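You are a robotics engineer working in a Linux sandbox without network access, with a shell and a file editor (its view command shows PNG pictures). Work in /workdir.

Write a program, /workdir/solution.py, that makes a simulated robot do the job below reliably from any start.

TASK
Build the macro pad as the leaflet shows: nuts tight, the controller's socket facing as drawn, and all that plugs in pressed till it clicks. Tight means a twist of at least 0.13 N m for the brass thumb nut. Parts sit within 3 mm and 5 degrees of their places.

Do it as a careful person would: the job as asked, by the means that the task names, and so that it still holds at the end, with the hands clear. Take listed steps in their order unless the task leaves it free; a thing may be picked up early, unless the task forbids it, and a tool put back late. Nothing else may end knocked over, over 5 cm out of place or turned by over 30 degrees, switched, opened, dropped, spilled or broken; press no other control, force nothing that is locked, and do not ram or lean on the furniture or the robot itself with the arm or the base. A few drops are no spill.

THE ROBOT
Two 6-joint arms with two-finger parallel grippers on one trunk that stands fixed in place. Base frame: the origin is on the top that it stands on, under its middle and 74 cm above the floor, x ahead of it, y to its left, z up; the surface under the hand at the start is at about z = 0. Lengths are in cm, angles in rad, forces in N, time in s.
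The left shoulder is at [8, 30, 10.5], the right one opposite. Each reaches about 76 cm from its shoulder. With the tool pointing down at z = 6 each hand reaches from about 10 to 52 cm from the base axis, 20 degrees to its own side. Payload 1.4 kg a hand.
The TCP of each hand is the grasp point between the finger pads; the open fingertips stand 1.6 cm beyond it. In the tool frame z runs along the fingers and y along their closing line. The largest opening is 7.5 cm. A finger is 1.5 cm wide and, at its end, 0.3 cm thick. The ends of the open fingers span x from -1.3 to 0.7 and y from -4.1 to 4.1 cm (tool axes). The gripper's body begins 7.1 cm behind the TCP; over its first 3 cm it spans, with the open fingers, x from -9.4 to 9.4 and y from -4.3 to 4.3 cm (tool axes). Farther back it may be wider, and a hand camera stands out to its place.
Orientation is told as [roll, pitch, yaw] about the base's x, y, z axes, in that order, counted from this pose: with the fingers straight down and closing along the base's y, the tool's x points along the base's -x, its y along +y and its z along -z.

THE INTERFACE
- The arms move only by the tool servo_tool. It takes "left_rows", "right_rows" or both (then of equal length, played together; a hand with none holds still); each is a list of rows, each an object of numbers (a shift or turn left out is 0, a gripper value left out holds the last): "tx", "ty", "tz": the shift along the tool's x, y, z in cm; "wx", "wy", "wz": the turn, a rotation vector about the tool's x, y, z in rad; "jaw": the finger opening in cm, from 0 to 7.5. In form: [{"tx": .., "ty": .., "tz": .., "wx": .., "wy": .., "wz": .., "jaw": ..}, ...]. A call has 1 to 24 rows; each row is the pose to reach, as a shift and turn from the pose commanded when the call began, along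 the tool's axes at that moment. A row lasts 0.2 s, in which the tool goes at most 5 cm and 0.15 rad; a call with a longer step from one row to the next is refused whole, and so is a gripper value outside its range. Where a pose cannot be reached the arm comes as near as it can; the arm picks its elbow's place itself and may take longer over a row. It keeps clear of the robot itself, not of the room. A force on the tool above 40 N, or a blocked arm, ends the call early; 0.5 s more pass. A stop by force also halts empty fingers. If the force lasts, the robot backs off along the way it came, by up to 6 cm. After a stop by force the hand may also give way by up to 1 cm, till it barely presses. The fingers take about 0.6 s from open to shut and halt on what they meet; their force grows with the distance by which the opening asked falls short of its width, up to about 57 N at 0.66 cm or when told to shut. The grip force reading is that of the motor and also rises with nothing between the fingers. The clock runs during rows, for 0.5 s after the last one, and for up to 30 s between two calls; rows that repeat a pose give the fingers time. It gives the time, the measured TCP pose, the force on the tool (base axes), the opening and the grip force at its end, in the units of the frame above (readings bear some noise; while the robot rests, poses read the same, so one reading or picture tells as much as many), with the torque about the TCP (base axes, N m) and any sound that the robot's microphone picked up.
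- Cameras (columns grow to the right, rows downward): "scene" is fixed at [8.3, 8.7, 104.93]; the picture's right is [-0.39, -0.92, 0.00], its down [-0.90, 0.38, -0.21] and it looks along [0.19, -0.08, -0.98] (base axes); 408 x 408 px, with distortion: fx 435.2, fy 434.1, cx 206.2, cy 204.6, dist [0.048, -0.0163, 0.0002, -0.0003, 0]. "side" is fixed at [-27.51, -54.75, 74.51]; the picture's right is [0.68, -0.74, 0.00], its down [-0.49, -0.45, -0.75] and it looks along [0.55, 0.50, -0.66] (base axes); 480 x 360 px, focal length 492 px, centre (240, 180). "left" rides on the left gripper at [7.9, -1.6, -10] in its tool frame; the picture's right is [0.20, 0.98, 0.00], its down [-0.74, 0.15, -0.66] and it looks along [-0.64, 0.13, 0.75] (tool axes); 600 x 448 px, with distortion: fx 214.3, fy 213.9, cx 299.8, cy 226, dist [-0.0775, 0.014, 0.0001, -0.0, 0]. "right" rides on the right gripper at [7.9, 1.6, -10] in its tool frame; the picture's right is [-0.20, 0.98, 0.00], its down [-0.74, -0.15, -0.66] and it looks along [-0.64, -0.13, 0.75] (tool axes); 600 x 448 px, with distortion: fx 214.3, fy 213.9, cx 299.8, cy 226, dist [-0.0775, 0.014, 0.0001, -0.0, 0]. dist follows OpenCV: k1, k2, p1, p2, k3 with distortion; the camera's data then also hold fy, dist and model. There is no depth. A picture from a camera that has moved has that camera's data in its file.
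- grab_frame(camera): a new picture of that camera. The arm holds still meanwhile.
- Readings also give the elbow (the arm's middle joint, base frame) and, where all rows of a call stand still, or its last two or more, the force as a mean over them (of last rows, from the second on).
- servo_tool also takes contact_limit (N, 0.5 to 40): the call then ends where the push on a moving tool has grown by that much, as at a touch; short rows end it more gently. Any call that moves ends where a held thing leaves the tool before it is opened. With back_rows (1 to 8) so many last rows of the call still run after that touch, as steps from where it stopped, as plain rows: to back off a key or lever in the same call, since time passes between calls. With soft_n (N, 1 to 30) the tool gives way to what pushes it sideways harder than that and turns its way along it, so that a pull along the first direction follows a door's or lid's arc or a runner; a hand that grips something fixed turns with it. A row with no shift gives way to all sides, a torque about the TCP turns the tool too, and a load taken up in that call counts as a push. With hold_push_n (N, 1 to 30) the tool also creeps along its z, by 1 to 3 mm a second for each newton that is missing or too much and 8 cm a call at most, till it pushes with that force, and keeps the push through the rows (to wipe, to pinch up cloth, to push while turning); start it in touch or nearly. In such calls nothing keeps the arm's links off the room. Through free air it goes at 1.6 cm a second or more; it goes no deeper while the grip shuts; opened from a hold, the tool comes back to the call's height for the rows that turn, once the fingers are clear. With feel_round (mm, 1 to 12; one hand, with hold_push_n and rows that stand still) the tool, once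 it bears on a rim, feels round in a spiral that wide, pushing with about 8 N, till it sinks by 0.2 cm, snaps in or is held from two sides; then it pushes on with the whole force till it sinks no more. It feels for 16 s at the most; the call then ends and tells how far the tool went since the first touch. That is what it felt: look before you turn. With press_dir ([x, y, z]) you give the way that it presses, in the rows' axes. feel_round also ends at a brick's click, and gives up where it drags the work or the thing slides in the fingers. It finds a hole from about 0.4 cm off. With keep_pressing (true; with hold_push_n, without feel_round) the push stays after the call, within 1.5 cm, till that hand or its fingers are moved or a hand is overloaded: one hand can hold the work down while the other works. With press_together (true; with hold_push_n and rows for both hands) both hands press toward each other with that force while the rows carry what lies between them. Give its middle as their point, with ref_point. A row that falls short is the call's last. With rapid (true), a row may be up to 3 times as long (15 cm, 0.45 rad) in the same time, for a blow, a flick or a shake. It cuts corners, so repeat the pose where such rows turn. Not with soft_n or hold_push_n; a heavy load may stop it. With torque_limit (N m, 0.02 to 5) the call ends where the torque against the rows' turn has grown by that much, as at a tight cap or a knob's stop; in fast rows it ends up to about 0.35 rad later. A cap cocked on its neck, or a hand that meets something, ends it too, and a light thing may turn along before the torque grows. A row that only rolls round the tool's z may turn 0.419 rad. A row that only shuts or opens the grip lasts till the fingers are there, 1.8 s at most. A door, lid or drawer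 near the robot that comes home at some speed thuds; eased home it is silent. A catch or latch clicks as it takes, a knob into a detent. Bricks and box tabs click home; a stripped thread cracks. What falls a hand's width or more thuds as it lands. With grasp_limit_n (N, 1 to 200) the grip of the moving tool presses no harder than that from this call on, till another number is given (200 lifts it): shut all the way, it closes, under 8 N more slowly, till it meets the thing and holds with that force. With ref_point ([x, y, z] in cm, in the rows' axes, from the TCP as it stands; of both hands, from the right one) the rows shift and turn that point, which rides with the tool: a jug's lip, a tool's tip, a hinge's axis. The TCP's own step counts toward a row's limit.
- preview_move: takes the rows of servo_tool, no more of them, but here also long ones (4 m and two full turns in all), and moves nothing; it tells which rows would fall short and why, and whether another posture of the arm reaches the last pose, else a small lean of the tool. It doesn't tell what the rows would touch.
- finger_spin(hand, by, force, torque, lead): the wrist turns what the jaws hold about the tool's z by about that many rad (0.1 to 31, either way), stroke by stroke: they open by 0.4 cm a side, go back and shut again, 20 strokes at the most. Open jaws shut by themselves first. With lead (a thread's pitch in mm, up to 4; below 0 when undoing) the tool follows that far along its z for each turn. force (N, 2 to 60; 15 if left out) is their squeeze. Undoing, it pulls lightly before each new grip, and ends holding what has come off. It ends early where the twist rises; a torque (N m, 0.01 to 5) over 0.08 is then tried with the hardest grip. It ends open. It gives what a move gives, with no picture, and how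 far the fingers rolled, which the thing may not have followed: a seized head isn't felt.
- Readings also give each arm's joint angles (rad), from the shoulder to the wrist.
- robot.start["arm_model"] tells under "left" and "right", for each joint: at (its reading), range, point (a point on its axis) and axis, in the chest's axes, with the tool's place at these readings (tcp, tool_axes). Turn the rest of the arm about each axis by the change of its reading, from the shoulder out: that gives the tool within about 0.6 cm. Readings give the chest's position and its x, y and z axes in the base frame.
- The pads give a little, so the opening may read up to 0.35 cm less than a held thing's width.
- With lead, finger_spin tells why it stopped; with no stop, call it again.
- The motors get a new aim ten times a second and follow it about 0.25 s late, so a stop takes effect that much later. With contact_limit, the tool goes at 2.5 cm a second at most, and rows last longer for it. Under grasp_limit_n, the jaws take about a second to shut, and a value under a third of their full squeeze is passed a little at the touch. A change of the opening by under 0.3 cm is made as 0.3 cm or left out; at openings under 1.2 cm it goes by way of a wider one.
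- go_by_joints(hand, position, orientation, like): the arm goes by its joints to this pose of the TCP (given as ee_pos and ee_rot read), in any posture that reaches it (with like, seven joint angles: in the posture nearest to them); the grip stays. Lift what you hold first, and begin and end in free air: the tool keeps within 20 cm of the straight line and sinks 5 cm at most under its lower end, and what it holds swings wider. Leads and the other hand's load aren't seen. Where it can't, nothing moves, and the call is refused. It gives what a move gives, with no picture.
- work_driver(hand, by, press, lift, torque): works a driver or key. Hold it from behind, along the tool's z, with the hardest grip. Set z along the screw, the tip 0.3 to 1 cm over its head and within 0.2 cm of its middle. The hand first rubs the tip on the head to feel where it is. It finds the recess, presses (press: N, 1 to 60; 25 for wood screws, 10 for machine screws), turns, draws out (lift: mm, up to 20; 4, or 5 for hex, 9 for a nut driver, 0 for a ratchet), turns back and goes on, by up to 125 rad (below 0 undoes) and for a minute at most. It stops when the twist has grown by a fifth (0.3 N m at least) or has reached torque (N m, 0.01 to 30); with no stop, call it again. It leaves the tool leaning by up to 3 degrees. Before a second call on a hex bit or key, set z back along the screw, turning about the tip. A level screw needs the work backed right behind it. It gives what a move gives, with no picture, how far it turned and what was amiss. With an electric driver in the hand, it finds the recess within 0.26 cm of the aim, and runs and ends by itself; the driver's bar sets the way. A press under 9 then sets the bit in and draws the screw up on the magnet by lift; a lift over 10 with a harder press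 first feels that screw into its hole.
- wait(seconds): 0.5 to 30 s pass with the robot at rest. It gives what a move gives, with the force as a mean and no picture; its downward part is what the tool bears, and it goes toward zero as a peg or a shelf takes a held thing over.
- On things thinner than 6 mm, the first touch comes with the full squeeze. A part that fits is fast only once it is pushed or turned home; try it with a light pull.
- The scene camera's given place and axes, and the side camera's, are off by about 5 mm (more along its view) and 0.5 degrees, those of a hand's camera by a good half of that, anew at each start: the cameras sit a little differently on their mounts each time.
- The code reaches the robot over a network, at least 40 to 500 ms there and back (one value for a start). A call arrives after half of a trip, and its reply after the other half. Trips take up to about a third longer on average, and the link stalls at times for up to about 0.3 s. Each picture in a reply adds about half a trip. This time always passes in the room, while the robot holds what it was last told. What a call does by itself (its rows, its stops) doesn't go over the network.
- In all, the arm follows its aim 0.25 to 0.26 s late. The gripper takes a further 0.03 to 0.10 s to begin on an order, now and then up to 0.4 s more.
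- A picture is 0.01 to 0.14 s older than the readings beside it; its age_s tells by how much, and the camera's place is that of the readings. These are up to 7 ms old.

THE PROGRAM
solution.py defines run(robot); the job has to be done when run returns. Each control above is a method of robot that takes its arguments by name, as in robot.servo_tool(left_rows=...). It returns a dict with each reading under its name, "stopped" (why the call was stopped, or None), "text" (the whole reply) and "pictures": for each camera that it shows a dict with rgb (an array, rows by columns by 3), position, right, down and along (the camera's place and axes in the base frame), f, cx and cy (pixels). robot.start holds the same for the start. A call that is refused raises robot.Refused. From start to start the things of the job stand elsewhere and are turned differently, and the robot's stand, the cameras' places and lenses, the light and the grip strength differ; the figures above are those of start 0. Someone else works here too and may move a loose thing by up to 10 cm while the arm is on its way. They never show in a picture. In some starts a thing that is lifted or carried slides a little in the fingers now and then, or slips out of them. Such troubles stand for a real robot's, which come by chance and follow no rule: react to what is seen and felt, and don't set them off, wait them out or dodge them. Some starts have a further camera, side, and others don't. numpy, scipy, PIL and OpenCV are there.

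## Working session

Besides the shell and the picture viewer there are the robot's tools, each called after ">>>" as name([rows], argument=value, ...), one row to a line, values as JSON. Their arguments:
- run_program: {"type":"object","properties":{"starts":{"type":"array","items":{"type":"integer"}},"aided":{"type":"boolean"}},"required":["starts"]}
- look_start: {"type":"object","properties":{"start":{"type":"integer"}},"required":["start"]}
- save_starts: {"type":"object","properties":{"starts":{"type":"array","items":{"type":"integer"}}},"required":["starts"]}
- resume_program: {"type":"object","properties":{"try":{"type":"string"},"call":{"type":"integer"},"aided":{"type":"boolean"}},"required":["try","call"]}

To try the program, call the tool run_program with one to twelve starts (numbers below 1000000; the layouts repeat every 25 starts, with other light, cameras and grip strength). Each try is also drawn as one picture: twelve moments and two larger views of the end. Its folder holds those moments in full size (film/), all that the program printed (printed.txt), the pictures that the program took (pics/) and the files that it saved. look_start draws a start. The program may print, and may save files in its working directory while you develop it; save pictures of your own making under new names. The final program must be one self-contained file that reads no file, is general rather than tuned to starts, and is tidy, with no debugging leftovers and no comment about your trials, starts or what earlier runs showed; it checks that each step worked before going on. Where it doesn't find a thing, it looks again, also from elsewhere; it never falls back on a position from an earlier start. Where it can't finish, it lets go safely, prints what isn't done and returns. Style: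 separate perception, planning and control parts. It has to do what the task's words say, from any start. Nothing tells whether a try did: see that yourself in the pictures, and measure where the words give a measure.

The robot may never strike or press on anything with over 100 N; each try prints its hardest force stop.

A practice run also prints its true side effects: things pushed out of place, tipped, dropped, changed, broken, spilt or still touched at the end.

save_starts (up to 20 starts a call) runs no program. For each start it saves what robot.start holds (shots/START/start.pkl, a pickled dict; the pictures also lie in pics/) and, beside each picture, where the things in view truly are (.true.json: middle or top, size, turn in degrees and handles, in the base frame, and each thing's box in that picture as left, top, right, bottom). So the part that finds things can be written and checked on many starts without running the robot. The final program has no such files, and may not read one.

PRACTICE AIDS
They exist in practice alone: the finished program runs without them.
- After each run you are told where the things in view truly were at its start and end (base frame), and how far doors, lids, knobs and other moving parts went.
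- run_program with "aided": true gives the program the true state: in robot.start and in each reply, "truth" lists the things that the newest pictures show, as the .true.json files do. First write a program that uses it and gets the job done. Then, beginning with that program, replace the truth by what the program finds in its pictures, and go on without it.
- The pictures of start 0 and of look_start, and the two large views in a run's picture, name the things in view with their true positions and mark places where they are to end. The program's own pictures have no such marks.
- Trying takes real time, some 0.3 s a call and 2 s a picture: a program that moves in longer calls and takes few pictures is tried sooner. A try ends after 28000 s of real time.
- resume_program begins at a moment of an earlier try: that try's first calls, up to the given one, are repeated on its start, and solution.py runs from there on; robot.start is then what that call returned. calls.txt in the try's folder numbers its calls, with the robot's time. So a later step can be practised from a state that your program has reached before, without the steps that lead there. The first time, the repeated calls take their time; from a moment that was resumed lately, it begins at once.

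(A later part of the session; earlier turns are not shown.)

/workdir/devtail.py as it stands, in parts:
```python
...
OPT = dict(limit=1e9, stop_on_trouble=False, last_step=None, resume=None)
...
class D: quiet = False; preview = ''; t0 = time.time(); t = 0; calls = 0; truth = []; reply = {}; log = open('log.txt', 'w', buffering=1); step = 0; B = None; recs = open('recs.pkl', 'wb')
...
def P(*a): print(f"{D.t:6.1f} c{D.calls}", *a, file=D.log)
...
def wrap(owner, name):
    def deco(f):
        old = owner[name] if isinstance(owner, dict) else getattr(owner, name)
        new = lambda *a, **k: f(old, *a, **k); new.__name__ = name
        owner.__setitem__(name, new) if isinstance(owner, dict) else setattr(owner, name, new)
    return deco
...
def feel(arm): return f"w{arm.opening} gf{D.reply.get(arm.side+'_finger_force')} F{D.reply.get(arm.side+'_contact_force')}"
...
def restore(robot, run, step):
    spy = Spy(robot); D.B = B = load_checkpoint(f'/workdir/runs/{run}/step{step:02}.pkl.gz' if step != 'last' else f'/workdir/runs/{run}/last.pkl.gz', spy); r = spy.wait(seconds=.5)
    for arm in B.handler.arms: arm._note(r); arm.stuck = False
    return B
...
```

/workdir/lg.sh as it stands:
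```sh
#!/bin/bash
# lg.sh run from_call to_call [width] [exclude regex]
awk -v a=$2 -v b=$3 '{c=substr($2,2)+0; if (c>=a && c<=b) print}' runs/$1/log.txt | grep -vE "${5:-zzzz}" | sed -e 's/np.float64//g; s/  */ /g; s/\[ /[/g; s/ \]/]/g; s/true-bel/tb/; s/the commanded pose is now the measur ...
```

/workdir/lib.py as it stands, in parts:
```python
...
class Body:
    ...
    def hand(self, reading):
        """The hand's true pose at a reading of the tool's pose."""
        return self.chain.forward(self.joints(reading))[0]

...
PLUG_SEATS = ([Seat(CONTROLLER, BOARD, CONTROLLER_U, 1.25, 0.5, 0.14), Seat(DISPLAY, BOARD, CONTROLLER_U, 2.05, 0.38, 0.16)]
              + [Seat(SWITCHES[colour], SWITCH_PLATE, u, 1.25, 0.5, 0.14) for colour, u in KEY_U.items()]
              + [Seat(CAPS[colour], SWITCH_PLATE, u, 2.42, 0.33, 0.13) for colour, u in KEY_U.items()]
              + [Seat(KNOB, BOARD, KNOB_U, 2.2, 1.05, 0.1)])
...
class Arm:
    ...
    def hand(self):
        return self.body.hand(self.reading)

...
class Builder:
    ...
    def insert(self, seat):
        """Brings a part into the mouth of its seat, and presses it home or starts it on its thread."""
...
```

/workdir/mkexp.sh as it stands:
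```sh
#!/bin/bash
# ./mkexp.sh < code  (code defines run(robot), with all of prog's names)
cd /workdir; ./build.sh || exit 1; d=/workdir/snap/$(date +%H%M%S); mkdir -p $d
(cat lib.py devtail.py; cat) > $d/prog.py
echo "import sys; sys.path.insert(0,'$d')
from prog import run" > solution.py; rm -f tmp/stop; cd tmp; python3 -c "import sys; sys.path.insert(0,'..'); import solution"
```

```bash
cd /workdir && cat src/25_kit.py | sed -n 60,205p; cat vw.py
```

```text
    balls = np.array([(u, v, 0, 1.2) for u in np.linspace(-9, 9, 7) for v in (-1.8, 1.8)])

    def __init__(self, name, shades, thickness, windows=(), fittings=(), telltales=(), holed=True):
        self.name, self.thickness = name, thickness
        self.shades = shades                             # its own shade, then others that it shows
        self.windows = list(windows)                     # u, half length, half width
        self.fittings = list(fittings)                   # the same and a height, for things that stand on it
        self.telltales = np.array(telltales)             # points that have its shade only if it is turned end for end
        self.turns = 1 if len(telltales) else 2          # in how many ways it looks the same
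        self.rest = thickness                            # its frame's height on the table
        self.whole, self.toppled = self, []
        self.corners = slab(HALF_LENGTH + 0.1, HALF_WIDTH + 0.1, 0, -thickness)
        rims = [rim_samples(0, 0, HALF_LENGTH, HALF_WIDTH, 0.6)]
        rims += [rim_samples(u, 0, half_u, half_v, 0, True) for u, half_u, half_v in windows]
        rims += [rim_samples(u, 0, 0.3, 0.3, 0.3, True) for u in (-POST_U, POST_U) if holed]
        samples = np.vstack(rims)
        self.points, self.normals = (np.c_[samples[:, i:i + 2], np.zeros(len(samples))] for i in (0, 2))
        self.vague = 1.0 + (np.abs(np.abs(samples[:, 0]) - POST_U) + np.abs(samples[:, 1]) < 0.5)

    def outline(self, seen, rough):
        """Points on the rims; for each, the way off the plate in the picture, its flank's width and its vagueness."""
        pixels = seen(self.points)
        along = unit(seen(self.points + 0.02 * np.cross(UP, self.normals)) - pixels)
        across = np.c_[-along[:, 1], along[:, 0]]
        outward = ((seen(self.points + 0.02 * self.normals) - pixels) * across).sum(1) / 0.02
        across *= np.sign(outward)[:, None]
        flank = np.maximum(((seen(self.points - UP * self.thickness) - pixels) * across).sum(1), 0)
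        points = self.points - np.outer(flank > 0, UP) * self.thickness * (1.0 if rough else 0.5)
        return [values[np.abs(outward) > 2.5] for values in (points, across, flank, self.vague)]

    def covers(self, u, v):
        """Whether the plate's top is at these places."""
        inside = (np.abs(u) < HALF_LENGTH) & (np.abs(v) < HALF_WIDTH)
        for middle, half_u, half_v, *_ in self.windows + self.fittings:
            inside &= (np.abs(u - middle) > half_u) | (np.abs(v) > half_v)
        return inside

    def relief(self, local, margin):
        """How far above its frame's plane it reaches within a margin of these points."""
        return np.max([height * (np.abs(local[..., 0] - u) < half_u + margin) * (np.abs(local[..., 1]) < half_v + margin)
                       for u, half_u, half_v, height in self.fittings] + [0 * local[..., 0]], 0)


BASE = Plate("base", ("grey",), 0.89, fittings=[(u, 0.3, 0.3, POST_TOP - 0.89) for u in (-POST_U, POST_U)], holed=False)
CORK = Plate("cork sheet", ("cork",), 0.2)
BOARD = Plate("circuit board", ("board",), 0.16, fittings=[(CONTROLLER_U, 0.85, 1.6, 0.5), (KNOB_U, 0.6, 0.6, 2.0)],
              telltales=np.vstack([slab(0.15, 0.3, 0.6, u=KNOB_U + 0.2), slab(0.4, 1.45, 0.35, u=CONTROLLER_U)]))
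SPACER = Plate("spacer", ("white",), 0.2, [(0, 7.15, 2.0)])
SWITCH_PLATE = Plate("switch plate", ("white",), 0.3,
                     [(CONTROLLER_U, 1.0, 1.8), (KNOB_U, 0.75, 0.75)] + [(u, 0.7, 0.7) for u in KEY_U.values()],
                     telltales=np.vstack([slab(0.4, 1.25, 0, u=CONTROLLER_U), slab(0.05, 0.3, 0, u=-3.55)]))
TOP_FRAME = Plate("top frame", ("orange", "paled"), 0.3, [(0, 7.15, 2.0)])
LAYERS = (BASE, CORK, BOARD, SPACER, SWITCH_PLATE, TOP_FRAME)
LAYER_TOP = dict(zip(LAYERS, np.cumsum([plate.thickness for plate in LAYERS])))
HALF_TURN = flat_pose(yaw=math.pi)


class Part:
    """A small part.  Its frame's origin is the middle of its foot; its axes are the pad's once it is in place."""

    def __init__(self, name, shades, turns, body, trim=(), share=0.4, least=0.55, solids=(), topples=()):
        self.name, self.shades = name, shades      # its own shade, then others that it shows
        self.share = share                         # the least part of it that has its own shade
        self.least = least                         # the least score at which something counts as this part
        self.turns = turns                         # in how many ways it looks the same; 0 if it is round
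        self.corners = np.vstack(body)
        self.trim = trim                           # solids on the body that have another colour
        self.solids = solids                       # all of it from the foot up, each solid with its paint
        self.half_sizes, self.rest, self.top = self.corners[:, :2].max(0), 0.0, self.corners[:, 2].max()
        self.balls = np.array([(0, 0, 0.8, 1.0)])
        self.whole, self.lie = self, np.eye(4)
        self.toppled = [Toppled(self, angle) for angle in topples]

    def relief(self, local, margin):
        return self.top

    def outline(self, seen, rough):
        """The same as a plate's, along the part's silhouette."""
        pixels = seen(self.corners)
        loop = cv2.convexHull(pixels.astype(np.float32), returnPoints=False)[:, 0]
        loop = np.r_[loop, loop[0]]
        edges = np.diff(pixels[loop], axis=0)
        arc = np.r_[0, np.cumsum(np.linalg.norm(edges, axis=1))]
        places = (np.arange(40) + 0.5) * arc[-1] / 40
        points = np.stack([np.interp(places, arc, values) for values in self.corners[loop].T], 1)
        along = unit(edges)[np.clip(np.searchsorted(arc, places) - 1, 0, len(edges) - 1)]
        return points, np.c_[along[:, 1], -along[:, 0]], np.zeros(40), np.ones(40)


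class Toppled(Part):
    """A part that has fallen over about its v axis, taken as a thing of its own with a level frame."""

    def __init__(self, part, angle):
        def lie(tilt):
            corners = carry(pose(rotation([0, tilt, 0])), np.vstack([solid for solid, _ in part.solids]))
            return pose(rotation([0, tilt, 0]), [-(corners[:, 0].max() + corners[:, 0].min()) / 2, 0, -corners[:, 2].min()])

        super().__init__(part.name, part.shades, part.turns if angle == math.pi else 1,
                         [carry(lie(angle), solid) for solid, _ in part.solids], solids=part.solids)
        self.whole, self.lie = part, lie(angle)      # the part, and its pose in this frame
        self.roll = min(angle, 1.2)                  # how far a hand turns it back in one go
        self.righting = lie(angle - self.roll) @ inverse(self.lie)      # what that does to this frame


OWN, DARK, LIGHT = 1, 2, 3      # paints
NUT = Part("nut", ("yellow", "glare"), 0, [disc(0.87, 0.3, 1.23), disc(0.8, 1.3)], [disc(0.2, 1.3)], share=0.05)
KNOB = Part("knob", ("black", "neutral"), 0, [disc(1.0, 0, 1.48), disc(0.9, 1.58)], share=0.2, least=0.7)
CONTROLLER = Part("controller", ("blue", "sheen"), 1, [slab(0.9, 1.7, 0.64, 0.8)],
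                  [slab(0.42, 0.33, 0.8, 1.1, v=1.45)] + [slab(0.06, 0.8, 0.8, 1.2, u=u) for u in (-0.42, 0.42)]
                  + [slab(0.48, 0.06, 0.8, 1.2, v=v) for v in (-0.74, 0.74)], share=0.1, least=0.4)
DISPLAY_SOLIDS = [(slab(0.2, 0.55, 0, 0.57), DARK), (slab(0.74, 1.49, 0.57, 0.72), OWN), (slab(0.6, 1.27, 0.72, 0.98), DARK)]
DISPLAY = Part("display", ("purple", "neutral", "black"), 2, [solid for solid, _ in DISPLAY_SOLIDS[1:]], share=0.12, least=0.65,
               solids=DISPLAY_SOLIDS, topples=(0.785,))
SWITCH_BODY = np.vstack([slab(0.775, 0.775, 0.47, 0.57), slab(0.71, 0.71, 0.92), slab(0.59, 0.59, 1.12)])
SWITCH_STEM = disc(0.17, 1.12, 1.5)
SWITCHES = {colour: Part(colour + " switch", (colour,), 4, [SWITCH_BODY], [SWITCH_STEM], topples=(1.29, 1.68, 2.42),
                         solids=[(slab(0.66, 0.66, 0, 0.47), DARK), (SWITCH_BODY, OWN), (SWITCH_STEM, LIGHT)]) for colour in KEY_U}
CAP_BODY = np.vstack([slab(0.875, 0.875, 0), slab(0.835, 0.835, 0.5), slab(0.655, 0.655, 1.08)])
CAPS = {colour: Part(colour + " keycap", (colour,), 4, [CAP_BODY], [disc(0.38, 1.08)], topples=(1.88, math.pi),
                     solids=[(CAP_BODY, OWN), (disc(0.3, 1.08, 1.09), LIGHT)]) for colour in KEY_U}
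PARTS = (NUT, KNOB, CONTROLLER, DISPLAY, *SWITCHES.values(), *CAPS.values())


class Seat:
    """Where a small part goes."""

    def __init__(self, part, layer, u, height, rim, mouth):
        self.part, self.layer = part, layer      # the layer that carries it
        self.place = np.array([u, 0.0, height])
        self.rim = rim                           # how much higher the part stands if it misses the seat
        self.drop = rim - mouth                  # how far it sinks from there once it has found it


NUT_SEATS = [Seat(NUT, BASE, u, 2.05, 1.15, 0.53) for u in (-POST_U, POST_U)]
PLUG_SEATS = ([Seat(CONTROLLER, BOARD, CONTROLLER_U, 1.25, 0.5, 0.14), Seat(DISPLAY, BOARD, CONTROLLER_U, 2.05, 0.38, 0.16)]
              + [Seat(SWITCHES[colour], SWITCH_PLATE, u, 1.25, 0.5, 0.14) for colour, u in KEY_U.items()]
              + [Seat(CAPS[colour], SWITCH_PLATE, u, 2.42, 0.33, 0.13) for colour, u in KEY_U.items()]
              + [Seat(KNOB, BOARD, KNOB_U, 2.2, 1.05, 0.1)])


def turned_like(thing, frame, other):
    """Of the poses in which a thing looks as it does in the one given, the nearest to another."""
    gap = wrapped(yaw_of(other) - yaw_of(frame))
    return frame @ flat_pose(yaw=gap - wrapped(gap, 2 * math.pi / thing.turns) if thing.turns else gap)


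# vw.py run start call,call,... [cols] [scale] [box]: views with believed outlines
import sys
from rec import *
run,s=sys.argv[1],int(sys.argv[1].split('start')[1]); calls=eval('['+sys.argv[2]+']'); cols=int(sys.argv[3]); sc=float(sys.argv[4]); box=eval(sys.argv[5]) if len(sys.argv)>5 else (0,0,600,448)
V=views_of(run,s); R=recs(run); ims=[]
for c in calls:
    i=min(range(len(V)),key=lambda i:abs(R[i]['call']-c)); v=V[i]; r=v.rec
    im=(255*(v.raw[...,::-1]/255.)**.75).astype(np.uint8); im=up(im[box[1]:box[3],box[0]:box[2]],sc)
    def dots(P,col):
        for p in (v.project(P)-box[:2]+.5)*sc-.5:
            if np.abs(p).max()<5000: cv2.circle(im,tuple(int(x) for x in p.round()),0 if sc<1.5 else 1,col,-1)
    if len(sys.argv)<7:
        if r['thing']:
            t=NAMED[r['thing']]; dots(carry(v.hand@r['held'],t.points if t in LAYERS else t.corners),(0,0,255))
        if r['pad'] is not None: t=NAMED[r['top']]; dots(carry(r['pad']@shifted(z=LAYER_TOP[t]),t.points),(0,255,255))
    ims.append(cv2.putText(im,f"c{r['call']} {r['where']}",(3,14),0,.5,(0,255,255)))
cv2.imwrite('v/a.png',montage(ims,cols))
```

```bash
cd /workdir && ./lg.sh 059_start39 520 562 260; sed -n 95,186p devtail.py
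```

```text
 835.6 c522 seek True 4 [-0.08 0.07 0.51] [0.02 -0.18 0.5] [0.15 0.11 0.49] [0.08 0.03 0.16]
 838.5 c524 ! ['heard: snap']
 840.0 c525 home True [0.06 0.03 0.01] w0.87 gf53.2 F[-0.2, 0.5, 6.2] tb [-0.03 0.09 0.01] dy-0 tilt1
 842.3 c527 ===== 13 plug in the display (real 1956 s, cpu 36)
 842.3 c527 take display [42.37 -20.03 0.] y113 t0.0 right cost 0.0 yaw 0 at [0. 0. 1.98] pitch 0 fit=True touch=False
 845.5 c529 confirm [-0.13 0.03 0. 0. 0. 0.07] tb [0. 0.16 0.01] dy1 tilt0 ['ay 0.90']
 853.2 c536 shut w2.89 tips 0.38 moved -0.16
 853.2 c536 closed w2.89 gf49.9 F[0.9, 0.0, 0.6] [0.04 0.04 0.04 0.1 -0.04 0.18]
 854.9 c538 in hand ok 21/22 [-0.09 -0. 0.01 0. 0. -0.] tb [0.17 0.01 0.08] dy1 tilt2
 854.9 c538 taken w2.89 gf50.1 F[-0.7, -0.1, -0.7] held [0.12 -0. 0.03 -0. 0. 0.] tb [0.17 0.01 0.08] dy1 tilt2
 860.6 c540 in hand NO 15/27 [0.67 0.06 -0. 0. 0. -0.] tb [0. 0.04 0.03] dy1 tilt2
 860.6 c540 pad 121/137 good=True [-0.21 0.01 0.01 -0.42]
 866.0 c546 in hand ok 15/22 [0.03 -0. 0. 0. 0. -0.] tb [-0.05 -0. 0.07] dy0 tilt2
 866.0 c546 pad 88/111 good=True [-0.08 -0.01 0.04 -0.52]
 866.0 c546 rim [0.02 0.5 0.18] held moved [-0.01 -0.01 0.07] w2.89 gf50.2 F[1.7, 0.0, 5.7] tb [-0.1 -0. 0.14] dy0 tilt2 yaw -0 True err -0.13
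 866.0 c546 seek True 0
 872.3 c550 home False [-0.07 0.51 0.15] w2.89 gf50.1 F[0.0, -2.5, 9.1] tb [-0. 0.02 0.18] dy0 tilt0
 886.0 c561 TOP False [0.06 0.51 0.64] w2.47 gf54.0 F[-0.5, -3.0, 9.3] tb [-0.04 0. -0.32] dy0 tilt2
    if arm: P('  taken', feel(arm), 'held', deg(twist_of(g.hand @ arm.held)), true_of(thing, arm.hand @ arm.held))
    return arm
@wrap(Handler, 'put_down')
def _(old, H, arm, place):
    t = arm.thing; P('put', t.name, show(place)); old(H, arm, place); f = H.scene.last_seen[t.whole]; P('  put', show(f), true_of(t, f))
@wrap(Handler, 'shove')
def _(old, H, plate, frame, s):
    P('SHOVE', plate.name, show(frame), round(s.cost, 1), s.body.side, [h[:3, 3] for h in s.hands], s.drag); old(H, plate, frame, s); P('  shoved', true_of(plate, frame))
@wrap(Arm, 'swing')
def _(old, arm, hand):
    P('SWING', show(arm.hand)); old(arm, hand); P('  swung', arm.miss(hand))
@wrap(Fit, '__init__')
def _(old, f, *a):
    old(f, *a); D.fit = f
@wrap(G, 'in_hand')
def _(old, view, thing, guess):
    r = old(view, thing, guess); f = D.fit; P('  in hand', 'ok' if r is not None else 'NO', f"{f.agreeing}/{f.shown}", deg(twist_of(view.hand) * 0 + np.r_[view.hand[:3, :3].T @ (f.frame - guess)[:3, 3], view.hand[:3, :3].T @ turn_vector(f.frame @ inverse(guess))]), true_of(thing, guess if r is None else r)); return r
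@wrap(Scene, 'pad_in')
def _(old, S, view):
    was = S.pad; r = old(S, view); f = D.fit; P('  pad', f"{f.agreeing}/{f.shown} good={f.good}", 'NO' if r[0] is None else deg(twist_of(inverse(was) @ r[0]))[[0, 1, 2, 5]]); return r
@wrap(Scene, 'note_laid')
def _(old, S, plate, frame, pad, view):
    r = old(S, plate, frame, pad, view); f = D.fit; P('  laid', r, f"{f.agreeing}/{f.shown}", deg(twist_of(inverse(frame) @ f.frame)), true_of(plate, frame)); return r
@wrap(Builder, 'thread')
def _(old, B, arm, target, across):
    r = old(B, arm, target, across); P('  thread', r is not None, across, deg(twist_of(inverse(B.scene.pad @ target) @ arm.hand @ arm.held)), feel(arm)); return r
@wrap(Fitter, 'touch_rim')
def _(old, F, across, yaw, errors):
    h = F.arm.held; r = old(F, across, yaw, errors); P('  rim', F.offset(), 'held moved', (F.arm.held - h)[:3, 3], feel(F.arm), true_of(F.seat.part, F.arm.hand @ F.arm.held), f"yaw {np.degrees(wrapped(hand_yaw(F.arm.hand) - yaw_of(F.pad))):.0f}", r, f"err {errors[-1]:.2f}"); return r
@wrap(Handler, 'permits')
def _(old, H, m):
    D.quiet = True; r = old(H, m); D.quiet = False; g = m.grasp; P('  permits', r, m.body.side, f"cost {m.cost:.1f} yaw {np.degrees(g.yaw):.0f} lean {g.way[:2]} z {g.hand[2,3]:.1f}", '' if r else D.preview); return r
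@wrap(Handler, 'shut')
def _(old, H, arm, thing):
    z = arm.hand[2, 3]; old(H, arm, thing)
    if thing in PARTS: P(f'  shut w{arm.opening} tips {arm.hand[2, 3] - FINGERTIP:.2f} moved {arm.hand[2, 3] - z:.2f}')
@wrap(Fitter, 'seek')
def _(old, F, search, hops):
    D.hops = []; D.F = F; r = old(F, search, hops); D.F = None; P('  seek', r, len(D.hops), *D.hops); return r
@wrap(Arm, 'nudge')
def _(old, arm, s, **k):
    old(arm, s, **k)
    if getattr(D, 'F', None): D.hops.append(D.F.offset())
    elif arm.thing in LAYERS and len(s) > 20: P('  wiggle', deg(twist_of(inverse(D.B.scene.pad @ shifted(z=POST_TOP + arm.thing.thickness)) @ arm.hand @ arm.held)), feel(arm))
@wrap(Handler, 'close_on')
def _(old, H, arm, thing, frame, grasp, rise):
    r = old(H, arm, thing, frame, grasp, rise)
    if thing in PARTS: P('  closed', feel(arm), deg(twist_of(inverse(frame @ grasp.hand) @ arm.hand)))
    return r
@wrap(Fitter, 'work_in')
def _(old, F):
    c = D.calls; old(F)
    if D.calls > c: D.hops.append(f'W{F.offset()[2]:.2f}')
@wrap(Fitter, 'press')
def _(old, F):
    old(F); r = F.clicked(); P('  home' if F.arm.thing else '  TOP', r, F.offset(), feel(F.arm), true_of(F.seat.part, F.arm.hand @ F.arm.held)); return r
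@wrap(Arm, 'twirl')
def _(old, arm, place, yaw, jaw, step, **k):
    y = hand_yaw(arm.hand); r = old(arm, place, yaw, jaw, step, **k)
    if k != {'rapid': True}:
        n = sorted((t for t in D.truth if 'nut' in t['name']), key=lambda t: norm(np.array(t['centre']) - place))[:1]
        P('  twirl', r, k.get('torque_limit'), f"{wrapped(hand_yaw(arm.hand) - y):.2f}", arm.hand[:3, 3] - place, feel(arm), 'Tz', D.reply[arm.side + '_torque'][2], [(t['centre'][2], t['yaw']) for t in n])
    return r
def failed():
    open('/workdir/tmp/fails', 'a').write('x')
    if os.path.getsize('/workdir/tmp/fails') >= OPT.get('most_fails', 99): open('/workdir/tmp/stop', 'w')
def run(robot):
    spy = Spy(robot); first = 0
    try:
        if OPT['resume']:
            D.B = B = load_checkpoint(OPT['resume'], spy); first = int(OPT['resume'].split('step')[-1][:2]); r = spy.wait(seconds=.5)
            for arm in B.handler.arms: arm._note(r); arm.stuck = False
        else: D.B = B = Builder(spy)
        for D.step, (name, step, args) in list(enumerate(B.steps()))[first:]:
            P(f"===== {D.step} {name} (real {time.time() - D.t0:.0f} s, cpu {time.process_time():.0f})")
            if D.step in OPT.get('skip', ()): continue
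            if D.step: checkpoint(f'step{D.step:02}')
            if B.attempt(step, args): 
                P('GAVE UP'); print('gave up', name); failed()
                if D.step < 8 or not OPT.get('go_on'): break
            if D.step == OPT['last_step']: break
        else: P('DONE'); print('done')
        B.attempt(B.withdraw, ())
    except Enough: P('ENOUGH'); checkpoint('last')
    except Exception: P('EXCEPTION', traceback.format_exc()); print('exception'); failed(); checkpoint('last')
    P(f"end real {time.time() - D.t0:.0f} s")
def restore(robot, run, step):
    spy = Spy(robot); D.B = B = load_checkpoint(f'/workdir/runs/{run}/step{step:02}.pkl.gz' if step != 'last' else f'/workdir/runs/{run}/last.pkl.gz', spy); r = spy.wait(seconds=.5)
    for arm in B.handler.arms: arm._note(r); arm.stuck = False
    return B
setattr(Handler,'<lambda>',Handler.permits)
```

```bash
cd /workdir && grep -h "TOP \|home False\|pop" runs/04[0-9]*/log.txt runs/059*/log.txt | sed -e 's/np.float64//g; s/  */ /g' | cut -c1-150 | tail -60; for d in runs/042* runs/046* runs/059*; do awk '/=====/{s=$0} /home False/{print FILENAME, s}' $d/log.txt | cut -c1-100; done
```

```text
 962.9 c580 home False [-0.21 -0.01 0.18] w2.85 gf53.0 F[0.2, -2.5, 8.3] true-bel [ 0.05 -0.08 0.01] dy-0 tilt11
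 974.5 c590 TOP True [-0.08 0.11 0.89] w0.7 gf0.6 F[2.3, -1.5, 7.7] true-bel [-0.09 -0.18 -0.8 ] dy3 tilt0
 992.6 c477 home False [ 0.02 -0.21 0.3 ] w2.85 gf49.3 F[-3.3, -0.4, 5.3] true-bel [-0.25 0.11 0.03] dy0 tilt11
1008.2 c487 TOP False [-0.04 -0.42 1.18] w0.7 gf0.6 F[-3.3, 0.4, 9.2] true-bel [-0.36 0.18 -0.75] dy-0 tilt2
1076.9 c525 home False [-0.14 -0.03 0.3 ] w2.89 gf48.7 F[-0.2, 0.1, 8.9] true-bel [-0.32 0.21 0.01] dy-0 tilt2
1090.7 c534 TOP True [ 0.08 -0.04 0.93] w0.55 gf0.1 F[-1.1, 0.7, 4.9] true-bel [-0.33 -0.01 -0.82] dy-1 tilt0
 869.7 c483 home False [ 0.05 -0.02 0.12] w2.88 gf49.5 F[-1.1, -2.2, 9.1] true-bel [ 0.03 -0.07 0.14] dy-0 tilt4
 880.6 c492 TOP True [-0.23 -0.02 0.89] w0.59 gf0.1 F[-0.8, -1.1, 6.1] true-bel [ 0.02 -0.34 -0.73] dy-3 tilt0
 847.0 c545 home False [-0.08 0.07 0.11] w2.91 gf55.2 F[-1.0, 3.5, 7.9] true-bel [-0.04 0.06 0.13] dy3 tilt3
 858.6 c555 TOP True [0.44 0.08 0.75] w0.62 gf0.0 F[0.4, 2.9, 5.5] true-bel [-0.32 -0.38 -0.61] dy2 tilt0
1176.8 c696 home False [0.07 0.13 0.11] w2.88 gf55.7 F[-0.7, 0.7, 6.5] true-bel [0.24 0.09 0.14] dy-0 tilt2
1187.4 c706 TOP True [-0.03 -0.13 0.78] w0.56 gf0.4 F[-1.9, 1.3, 6.6] true-bel [ 0.01 0.23 -0.62] dy0 tilt0
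 874.9 c526 home False [0.29 0.13 0.22] w2.9 gf48.2 F[1.4, -1.8, 7.9] true-bel [-0.05 -0.07 0.26] dy-0 tilt1
 886.8 c536 TOP True [0.62 0.15 0.93] w0.61 gf0.1 F[1.2, -0.6, 5.3] true-bel [-0.38 -0.12 -0.55] dy0 tilt0
 786.9 c442 home False [ 0.03 -0.13 0.14] w0.88 gf32.0 F[-0.1, -2.2, 7.8] true-bel [-0.23 -0.03 0.48] dy-0 tilt1
 801.1 c453 TOP False [-0.13 0.08 0.11] w0.59 gf0.0 F[-0.9, -0.4, 7.6] true-bel [-0.42 -0.3 0.32] dy1 tilt12
 878.0 c503 home False [ 0.13 -0.09 -0.02] w0.9 gf28.3 F[0.7, -2.0, 6.6] true-bel [-0.42 0.07 0.43] dy0 tilt13
 892.2 c514 TOP False [ 0.24 -0.08 0.29] w0.59 gf0.2 F[0.6, -1.9, 8.9] true-bel [-0.44 0.17 0.12] dy0 tilt13
 998.2 c595 home False [ 0.07 -0.15 0.13] w2.89 gf54.7 F[-2.4, 0.7, 6.9] true-bel [0.04 0.07 0.16] dy0 tilt2
1007.6 c602 TOP True [ 0.03 -0.05 0.85] w0.57 gf0.0 F[-2.2, -1.3, 6.2] true-bel [-0.06 0.02 -0.66] dy0 tilt0
1355.5 c829 home False [-0.14 -0.05 -0.27] w1.68 gf56.9 F[-0.9, -2.0, 7.5] true-bel [ 0.01 -0.11 -0.34] dy-0 tilt2
1367.7 c838 TOP False [-0.51 0.19 0.76] w0.56 gf0.0 F[-1.3, -2.2, 8.3] true-bel [-0.12 -0.5 -1.37] dy-0 tilt0
1267.9 c787 home False [ 0.11 0.45 -0.51] w1.65 gf55.1 F[-0.9, -0.6, 8.3] true ?
1279.7 c796 TOP False [-0.76 0.68 0.21] w0.55 gf0.3 F[-1.7, 0.6, 9.7] true ?
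 830.1 c506 ! ['heard: pop']
 830.1 c506 home False [-0.04 0.02 0.08] w2.87 gf53.2 F[-0.9, 0.6, 9.1] true-bel [ 0.24 -0.04 0.23] dy0 tilt3
 841.2 c516 TOP True [-0.32 0.03 0.79] w0.55 gf0.1 F[-0.4, 0.7, 6.9] true-bel [ 0.22 -0.32 -0.58] dy-0 tilt0
1180.8 c772 home False [0.09 0.12 0.03] w1.65 gf55.3 F[-1.5, -1.1, 8.5] true-bel [ 0.42 0.42 -0.55] dy0 tilt0
1191.8 c781 TOP False [ 0.7 -0.03 0.89] w0.52 gf0.1 F[-1.8, 1.0, 9.8] true-bel [ 0.57 1.04 -1.41] dy0 tilt1
1088.3 c658 home False [ 0.07 -0.11 0.09] w1.35 gf57.5 F[-1.2, -2.2, 6.4] true-bel [0.02 0.04 0.16] dy-0 tilt5
1097.3 c665 TOP True [ 0.15 -0.03 0.47] w0.51 gf0.1 F[-1.1, -1.7, 4.3] true-bel [-0.08 0.11 -0.32] dy-1 tilt0
 901.4 c576 home False [ 0.03 -0.09 0.1 ] w2.88 gf52.9 F[-1.2, 1.1, 11.5] true-bel [-0.04 0.07 0.16] dy-0 tilt2
 912.7 c586 TOP True [ 0.01 -0.1 0.14] w2.86 gf56.8 F[-0.5, -0.7, 7.6] true-bel [-0.12 0.07 0.02] dy0 tilt2
 834.3 c516 home False [-0.09 -0.14 0.2 ] w2.89 gf50.7 F[-0.4, -2.9, 10.5] true-bel [-0.04 -0.17 0.32] dy-0 tilt4
 845.9 c527 TOP False [-0.08 -0.12 0.42] w2.64 gf53.9 F[-0.8, -3.4, 9.4] true-bel [-0.06 -0.46 0.2 ] dy-0 tilt16
 872.3 c550 home False [-0.07 0.51 0.15] w2.89 gf50.1 F[0.0, -2.5, 9.1] true-bel [-0. 0.02 0.18] dy0 tilt0
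 886.0 c561 TOP False [0.06 0.51 0.64] w2.47 gf54.0 F[-0.5, -3.0, 9.3] true-bel [-0.04 0. -0.32] dy0 tilt2
 908.5 c582 home False [ 0.31 -0.47 0. ] w2.89 gf49.7 F[0.0, -2.5, 9.0] true-bel [-0.09 0.04 0.34] dy-0 tilt1
 921.7 c593 TOP False [ 0.63 -0.48 1.35] w0.84 gf18.0 F[-0.8, -2.3, 12.0] true-bel [-0.51 0.39 -0.6 ] dy-1 tilt50
 964.5 c552 home False [0.16 0.01 0.04] w2.88 gf49.4 F[-1.2, 2.2, 8.4] true-bel [-0.04 0.03 0.24] dy-1 tilt4
 977.1 c561 TOP False [ 0.5 -0.02 0.82] w2.48 gf52.9 F[0.3, 1.9, 9.8] true-bel [-0. 0.16 -0.35] dy-1 tilt2
1019.7 c592 home False [0.19 0.05 0.13] w2.9 gf48.3 F[-2.5, 0.9, 10.1] true-bel [-0.05 0.04 0.17] dy-0 tilt3
1032.3 c601 TOP False [0.36 0.08 0.99] w2.48 gf53.4 F[0.0, 0.8, 9.9] true-bel [-0.09 0.12 -0.48] dy-0 tilt1
 921.6 c581 home False [ 0.22 -0.07 -0.01] w2.83 gf55.5 F[-2.3, 1.1, 8.9] true-bel [-0.04 -0.1 0.33] dy-0 tilt8
 932.4 c591 TOP True [ 0.23 -0.05 0.61] w0.67 gf0.0 F[-0.5, -0.7, 7.3] true-bel [-0.02 -0.1 -0.39] dy1 tilt1
 869.4 c552 ! ['heard: pop']
 869.4 c552 home False [ 0.18 0.12 -0.01] w2.88 gf49.9 F[-2.3, 2.2, 10.7] true-bel [-0.22 0.1 0.36] dy-1 tilt2
 886.1 c563 TOP False [0.48 0.09 0.45] w2.8 gf52.9 F[1.0, -1.9, 11.8] true-bel [-0.2 0.1 0.21] dy0 tilt13
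 962.3 c555 home False [0.1 0.11 0.02] w2.85 gf53.6 F[-0.3, 0.5, 11.2] true-bel [-0.04 0.02 0.14] dy1 tilt6
 973.5 c563 TOP True [0.1 0.07 0.64] w0.49 gf0.2 F[-0.5, 0.9, 7.6] true-bel [-0. 0.02 -0.49] dy-1 tilt0
1110.0 c624 home False [-0.16 0.22 0.21] w1.4 gf59.1 F[-1.2, -1.6, 5.5] true-bel [0.07 0.06 0.34] dy0 tilt3
1125.2 c635 TOP False [-0.01 0.2 0.96] w0.61 gf0.1 F[-3.2, -1.3, 7.2] true-bel [ 0.2 0.23 -0.61] dy0 tilt23
1191.8 c677 home False [0.01 0.03 0.13] w1.48 gf58.8 F[-4.0, -1.5, 4.9] true-bel [0.11 0.1 0.35] dy1 tilt32
1206.8 c688 TOP False [ 0.15 -0.15 0.85] w0.54 gf0.1 F[-2.2, -0.3, 7.0] true-bel [ 0.21 -0.11 -0.47] dy-2 tilt24
 810.0 c555 ! ['heard: pop']
 810.0 c555 home False [0.16 0.01 0.13] w2.88 gf50.4 F[-0.3, -0.9, 3.1] true-bel [-0.03 0.07 0.15] dy0 tilt1
 818.9 c563 TOP True [ 0.32 -0.03 0.73] w0.54 gf0.1 F[-1.8, -0.3, 6.3] true-bel [ 0.09 -0.14 -0.55] dy0 tilt0
runs/042_start0/log.txt  877.6 c524 ===== 13 plug in the display (real 1608 s, cpu 47)
runs/042_start1/log.txt  932.1 c441 ===== 13 plug in the display (real 1668 s, cpu 38)
runs/042_start1/log.txt  932.1 c441 ===== 13 plug in the display (real 1668 s, cpu 38)
runs/042_start10/log.txt  819.8 c455 ===== 13 plug in the display (real 1513 s, cpu 43)
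runs/042_start16/log.txt  760.0 c479 ===== 13 plug in the display (real 1505 s, cpu 42)
runs/042_start17/log.txt 1138.5 c668 ===== 13 plug in the display (real 2162 s, cpu 68)
runs/042_start2/log.txt  788.6 c461 ===== 13 plug in the display (real 1445 s, cpu 45)
runs/042_start21/log.txt  739.0 c402 ===== 12 plug in the controller (real 1286 s, cpu 40)
runs/042_start21/log.txt  739.0 c402 ===== 12 plug in the controller (real 1286 s, cpu 40)
runs/042_start21/log.txt  958.7 c568 ===== 13 plug in the display (real 1746 s, cpu 44)
runs/042_start21/log.txt 1209.4 c739 ===== 19 plug in the yellow keycap (real 2113 s, cpu 55)
runs/042_start6/log.txt 1227.1 c759 ===== 20 plug in the green keycap (real 2235 s, cpu 61)
runs/042_start9/log.txt  794.3 c477 ===== 13 plug in the display (real 1435 s, cpu 46)
runs/042_start9/log.txt 1146.4 c746 ===== 18 plug in the red keycap (real 2041 s, cpu 136)
runs/046_start21/log.txt 1040.8 c628 ===== 17 plug in the blue switch (real 1825 s, cpu 64)
runs/046_start23/log.txt  824.3 c517 ===== 13 plug in the display (real 1568 s, cpu 43)
runs/046_start5/log.txt  784.9 c479 ===== 13 plug in the display (real 1507 s, cpu 36)
runs/059_start39/log.txt  842.3 c527 ===== 13 plug in the display (real 1956 s, cpu 36)
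runs/059_start39/log.txt  842.3 c527 ===== 13 plug in the display (real 1956 s, cpu 36)
runs/059_start40/log.txt  914.5 c519 ===== 13 plug in the display (real 2057 s, cpu 35)
runs/059_start40/log.txt  914.5 c519 ===== 13 plug in the display (real 2057 s, cpu 35)
runs/059_start41/log.txt  852.5 c523 ===== 13 plug in the display (real 2053 s, cpu 33)
runs/059_start43/log.txt  837.9 c526 ===== 13 plug in the display (real 2152 s, cpu 38)
runs/059_start44/log.txt  869.8 c485 ===== 13 plug in the display (real 1936 s, cpu 37)
runs/059_start47/log.txt 1072.4 c602 ===== 17 plug in the blue switch (real 2317 s, cpu 45)
runs/059_start47/log.txt 1072.4 c602 ===== 17 plug in the blue switch (real 2317 s, cpu 45)
runs/059_start49/log.txt  712.6 c481 ===== 13 plug in the display (real 1767 s, cpu 36)
```

```bash
cd /workdir && sed -n 548,564p runs/059_start39/calls.txt | cut -c1-250; sed -n 1,94p devtail.py; ls runs/059_start39 | head -40
```

```text
548 869.4 s servo_tool
549 870.8 s servo_tool
550 872.3 s servo_tool
551 874.1 s servo_tool
552 875.3 s servo_tool
553 876.4 s servo_tool
554 877.3 s servo_tool
555 878.2 s servo_tool
556 879.1 s servo_tool
557 880.0 s servo_tool
558 881.5 s servo_tool
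559 883.0 s servo_tool
560 884.5 s servo_tool
561 886.0 s servo_tool
562 886.8 s servo_tool
563 887.7 s servo_tool
564 888.6 s servo_tool

# ------------------------------------------------ development wrappers (not part of the final program)
import pickle, time, traceback, os, json, gzip, copy
np.set_printoptions(suppress=True, linewidth=200, precision=2, floatmode='maxprec')
OPT = dict(limit=1e9, stop_on_trouble=False, last_step=None, resume=None)
#OPTIONS
class D: quiet = False; preview = ''; t0 = time.time(); t = 0; calls = 0; truth = []; reply = {}; log = open('log.txt', 'w', buffering=1); step = 0; B = None; recs = open('recs.pkl', 'wb')
class Enough(BaseException): pass
def P(*a): print(f"{D.t:6.1f} c{D.calls}", *a, file=D.log)
def deg(t): return t * [1, 1, 1, 57.3, 57.3, 57.3]
def show(f): return f"{f[:3,3]} y{np.degrees(yaw_of(f)):.0f} t{np.degrees(tilt_of(f)):.1f}"
TN = {'base': 'macro pad base', 'circuit board': 'green circuit board', 'spacer': 'white spacer', 'switch plate': 'macro pad switch plate', 'top frame': 'orange top frame', 'controller': 'blue controller board'}
def true_of(thing, near):
    n = TN.get(thing.name, thing.name.replace(' switch', ' key switch'))
    c = [t for t in D.truth if n in t['name']]
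    if not c: return 'true ?'
    t = min(c, key=lambda t: norm(np.array(t['centre']) - near[:3, 3]))
    mid = (thing.corners[:, 2].min() * (thing in LAYERS) + max(thing.relief(np.zeros(3), 20), 1.5 * ('switch' in thing.name and thing not in LAYERS), 1.2 * (thing is CONTROLLER))) / 2
    d = np.array(t['centre']) - carry(near, [0, 0, mid])
    return f"true-bel {d} dy{wrapped(t['yaw'] - np.degrees(yaw_of(near)), 360 / (thing.turns or 3600)):.0f} tilt{t['tilt']}"
NAMED = {t.name: t for t in LAYERS + PARTS}
NAMED.update({f'{p.name}#{i}': t for p in PARTS for i, t in enumerate(p.toppled)}); KEYS = {t: k for k, t in NAMED.items()}
class Pk(pickle.Pickler):
    def persistent_id(self, o):
        if isinstance(o, (Plate, Part)): return KEYS[o]
        if isinstance(o, Spy): return 'robot'
    def reducer_override(self, o):
        if isinstance(o, View):
            d = {k: v for k, v in vars(o).items() if k not in ('rgb', 'tones', 'clearance')}
            if 'raw' in d and all(o is not v for v in D.B.scene.views[-1:]): d['ground'] = o.ground; d.pop('raw'); d.pop('free')
            return View.__new__, (View,), d
        return NotImplemented
def checkpoint(name):
    with gzip.open(name + '.pkl.gz', 'wb', 1) as f: Pk(f).dump(D.B)
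def load_checkpoint(path, robot):
    class U(pickle.Unpickler):
        def persistent_load(self, k): return robot if k == 'robot' else NAMED[k]
        def find_class(self, m, n): return globals()[n] if n.split('.')[0] in globals() and isinstance(globals().get(n), type) else super().find_class(m, n)
    return U(gzip.open(path)).load()
class Spy:
    def __init__(s, r): s.r, s.start, s.Refused = r, r.start, r.Refused
    def __getattr__(s, name):
        def call(**k):
            if time.time() - D.t0 > OPT['limit'] or os.path.exists('/workdir/tmp/stop'): raise Enough()
            r = getattr(s.r, name)(**k); D.calls += 1; D.t = r.get('t', D.t); D.truth = r.get('truth') or D.truth
            if name == 'preview_move':
                D.preview = r['text'][:150]
                if 'every row' not in r['text'] and not D.quiet: P('   preview', r['text'])
            elif name != 'grab_frame':
                D.reply = r; x = [l for l in r['text'].split('\n') if l and not l.startswith(('left_', 'right_', 'left joints', 'right joints', 'chest', 't:', 'stops so far'))]
                if x: P('   !', x)
            return r
        return call
def wrap(owner, name):
    def deco(f):
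        old = owner[name] if isinstance(owner, dict) else getattr(owner, name)
        new = lambda *a, **k: f(old, *a, **k); new.__name__ = name
        owner.__setitem__(name, new) if isinstance(owner, dict) else setattr(owner, name, new)
    return deco
G = globals()
def feel(arm): return f"w{arm.opening} gf{D.reply.get(arm.side+'_finger_force')} F{D.reply.get(arm.side+'_contact_force')}"
@wrap(Trouble, '__init__')
def _(old, self, *a):
    old(self, *a); P('TROUBLE', *a, [f.name for f in traceback.extract_stack() if f.name not in ('_', '<lambda>', 'run')][-5:])
    for arm in D.B.handler.arms:
        if arm.thing: P('   held', show(arm.hand @ arm.held), true_of(arm.thing, arm.hand @ arm.held), feel(arm))
        elif arm.grasp: P('   fingers', show(arm.hand), feel(arm))
    if OPT['stop_on_trouble']: raise Enough()
@wrap(Arm, 'look')
def _(old, arm):
    v = old(arm); S = D.B.scene
    pickle.dump(dict(call=D.calls, side=arm.side, reading=arm.reading, opening=arm.opening, errors=arm.body.errors.copy(), mount=arm.body.mount, balls=v.robot_balls, table=v.table,
                     thing=arm.thing and KEYS[arm.thing], held=arm.held, top=S.top and S.top.name, pad=S.pad if S.top in S.marks else None, truth=D.truth, step=D.step,
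                     where=[f.name for f in traceback.extract_stack() if f.name not in ('_', '<lambda>', 'look')][-1]), D.recs); D.recs.flush()
    return v
@wrap(Handler, 'tour')
def _(old, *a, **k):
    v = old(*a, **k); P('tour', len(v), 'views'); return v
@wrap(Scene, 'take_stock')
def _(old, S, views):
    old(S, views); P('table', S.table_end, round(S.kit_end), 'leaflet', S.leaflets[S.leaflets[:, 1] < S.kit_end, 0].min())
    P('plates', *[f"{p.name[:4]} {show(m.frame)} n{len(m.sightings)};" for p, m in S.marks.items()])
    P('finds', *[f"{f.part.name} {f.score:.2f} {f.frame[:2,3].round(0)};" for f in S.finds])
@wrap(Scene, 'search')
def _(old, S, thing, views, near):
    old(S, thing, views, near); f = S.whereabouts(thing); P('search', KEYS[S.finds_of(thing)[0].part] if S.finds_of(thing) else thing.name, len(views), 'views:', None if f is None else show(f) + ' ' + true_of(thing, f))
@wrap(Scene, 'confirm')
def _(old, S, thing, frame, view):
    f = old(S, thing, frame, view)
    P('  confirm', 'NO ' + true_of(thing, frame) if f is None else f"{deg(twist_of(inverse(frame) @ f))} {true_of(thing, f)}", [f'{KEYS[x.part][-2:]} {x.score:.2f}' for x in S.finds if x.part.whole is thing.whole]); return f
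@wrap(Handler, 'take')
def _(old, H, m):
    thing, frame = m.thing, m.frame; g = m.grasp; P('take', KEYS[thing], show(frame), m.body.side, f"cost {m.cost:.1f} yaw {np.degrees(g.yaw):.0f} at {g.hand[:3,3]} pitch {np.degrees(math.acos(min(-g.hand[2,2],1))):.0f} fit={g.fitting} touch={g.touching}")
    arm = old(H, m)
calls.txt
film
film.png
log.txt
pics
printed.txt
recs.pkl
solution.py
step01.pkl.gz
step02.pkl.gz
step03.pkl.gz
step04.pkl.gz
step05.pkl.gz
step06.pkl.gz
step07.pkl.gz
step08.pkl.gz
step09.pkl.gz
step10.pkl.gz
step11.pkl.gz
step12.pkl.gz
step13.pkl.gz
step14.pkl.gz
step15.pkl.gz
step16.pkl.gz
step17.pkl.gz
step18.pkl.gz
step19.pkl.gz
step20.pkl.gz
step21.pkl.gz
step22.pkl.gz
```

```bash
cd /workdir && cat > tmp/exp12.py <<'EOF'
@wrap(Arm, 'play')
def _(old, arm, rows, **k):
    r = old(arm, rows, **k); P('      play', len(rows), {a: round(b, 2) for a, b in rows[-1].items()}, list(k), arm.hand[:3, 3], feel(arm)); return r
def run(robot):
  OPT['limit'] = 900
  try:
    B = restore(robot, '059_start39', 13); H = B.handler; S = B.scene
    B.insert(PLUG_SEATS[1])
  except BaseException: P('EXCEPTION', traceback.format_exc()[-600:])
  finally: P('end real', time.time() - D.t0)
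EOF
./mkexp.sh < tmp/exp12.py
```

```text
(no output)
```

>>> resume_program(try="059_start39", call=527, aided=true)

```text
start 39: the program ran to its end; ended at 842 s after 0 calls; force stops 0; side effects: none; picture: runs/060_start39/film.png
truly, at the start (base frame, cm): macro pad base middle [22.1, -1.9, 1.6], turned 9.0 degrees; cork sheet middle [39.6, -8.0, 1.3], turned -90.0 degrees; green circuit board middle [26.4, -34.2, 2.3], turned 116.0 degrees; white spacer middle [40.3, -32.4, 1.3], turned -89.0 degrees; macro pad switch plate middle [24.2, 15.5, 1.4], turned -90.0 degrees; orange top frame middle [39.6, 15.5, 1.4], turned -90.0 degrees; brass thumb nut middle [52.4, -38.1, 0.7], turned -120.0 degrees; brass thumb nut middle [54.2, 18.1, 0.7], turned 153.0 degrees; blue controller board middle [45.8, -1.1, 0.6], turned -168.0 degrees; small display middle [42.4, -20.0, 0.5], turned 114.0 degrees; red key switch middle [24.9, -17.7, 0.8], turned 141.0 degrees; yellow key switch middle [13.8, -13.4, 0.8], turned 120.0 degrees; green key switch middle [46.0, -33.6, 0.8], turned 142.0 degrees; blue key switch middle [19.8, -22.5, 0.8], turned -61.0 degrees; red keycap middle [33.1, -13.4, 0.6], turned 12.0 degrees; yellow keycap middle [41.3, 8.7, 0.6], turned 104.0 degrees
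truly, at the end (base frame, cm): macro pad base middle [22.1, -1.9, 1.6], turned 8.0 degrees; cork sheet middle [22.1, -1.9, 1.0], turned -172.0 degrees; green circuit board middle [22.1, -1.9, 2.1], turned 8.0 degrees; white spacer middle [22.1, -1.9, 1.4], turned -172.0 degrees; macro pad switch plate middle [22.1, -1.9, 1.6], turned 8.0 degrees; orange top frame middle [22.1, -1.9, 1.9], turned -172.0 degrees; brass thumb nut middle [13.4, -3.1, 2.7], turned 72.0 degrees; brass thumb nut middle [30.8, -0.6, 2.7], turned -77.0 degrees; blue controller board middle [16.4, -2.7, 1.8], turned 8.0 degrees; small display middle [42.4, -20.0, 0.5], turned 114.0 degrees; red key switch middle [24.9, -17.7, 0.8], turned 141.0 degrees; yellow key switch middle [13.8, -13.4, 0.8], turned 120.0 degrees; green key switch middle [46.0, -33.6, 0.8], turned 142.0 degrees; blue key switch middle [19.8, -22.5, 0.8], turned -61.0 degrees; red keycap middle [33.1, -13.4, 0.6], turned 12.0 degrees; yellow keycap middle [41.3, 8.7, 0.6], turned 104.0 degrees
```

```bash
cd /workdir; ./lg.sh 060_start39 0 70 200
```

```text
 0.0 c0 EXCEPTION = B = load_checkpoint(f'/workdir/runs/{run}/step{step:02}.pkl.gz' if step != 'last' else f'/workdir/runs/{run}/last.pkl.gz', spy); r = spy.wait(seconds=.5)
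 ~~~~~~~~^^^^^^^^^^^^
 File "/workdir/snap/185542/prog.py", line 2947, in call
 if time.time() - D.t0 > OPT['limit'] or os.path.exists('/workdir/tmp/stop'): raise Enough()
 ^^^^^^^^^^^^^^
prog.Enough

 0.0 c0 end real 1301.1341514587402
```

```bash
cd /workdir && sed -i "s/^def restore(robot, run, step):/def restore(robot, run, step):\n    D.t0 = time.time()/" devtail.py && ./mkexp.sh < tmp/exp12.py
```

```text
(no output)
```

>>> resume_program(try="059_start39", call=527, aided=true)

```text
start 39: the program ran to its end; ended at 904 s after 52 calls; force stops 0; side effects: none; picture: runs/061_start39/film.png
truly, at the start (base frame, cm): macro pad base middle [22.1, -1.9, 1.6], turned 9.0 degrees; cork sheet middle [39.6, -8.0, 1.3], turned -90.0 degrees; green circuit board middle [26.4, -34.2, 2.3], turned 116.0 degrees; white spacer middle [40.3, -32.4, 1.3], turned -89.0 degrees; macro pad switch plate middle [24.2, 15.5, 1.4], turned -90.0 degrees; orange top frame middle [39.6, 15.5, 1.4], turned -90.0 degrees; brass thumb nut middle [52.4, -38.1, 0.7], turned -120.0 degrees; brass thumb nut middle [54.2, 18.1, 0.7], turned 153.0 degrees; blue controller board middle [45.8, -1.1, 0.6], turned -168.0 degrees; small display middle [42.4, -20.0, 0.5], turned 114.0 degrees; red key switch middle [24.9, -17.7, 0.8], turned 141.0 degrees; yellow key switch middle [13.8, -13.4, 0.8], turned 120.0 degrees; green key switch middle [46.0, -33.6, 0.8], turned 142.0 degrees; blue key switch middle [19.8, -22.5, 0.8], turned -61.0 degrees; red keycap middle [33.1, -13.4, 0.6], turned 12.0 degrees; yellow keycap middle [41.3, 8.7, 0.6], turned 104.0 degrees
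truly, at the end (base frame, cm): macro pad base middle [22.1, -1.9, 1.6], turned 8.0 degrees; cork sheet middle [22.1, -1.9, 1.0], turned -172.0 degrees; green circuit board middle [22.1, -1.9, 2.1], turned 8.0 degrees; white spacer middle [22.1, -1.9, 1.3], turned -172.0 degrees; macro pad switch plate middle [22.1, -1.8, 1.6], turned 8.0 degrees; orange top frame middle [22.1, -1.9, 1.9], turned -172.0 degrees; brass thumb nut middle [13.4, -3.1, 2.7], turned 72.0 degrees; brass thumb nut middle [30.8, -0.6, 2.7], turned -77.0 degrees; blue controller board middle [16.4, -2.7, 1.8], turned 8.0 degrees; small display middle [18.0, -2.2, 2.3], turned -173.0 degrees; red key switch middle [24.9, -17.7, 0.8], turned 141.0 degrees; yellow key switch middle [13.8, -13.4, 0.8], turned 120.0 degrees; green key switch middle [46.0, -33.6, 0.8], turned 142.0 degrees; blue key switch middle [19.8, -22.5, 0.8], turned -61.0 degrees; red keycap middle [33.1, -13.4, 0.6], turned 12.0 degrees; yellow keycap middle [41.3, 8.7, 0.6], turned 104.0 degrees
```

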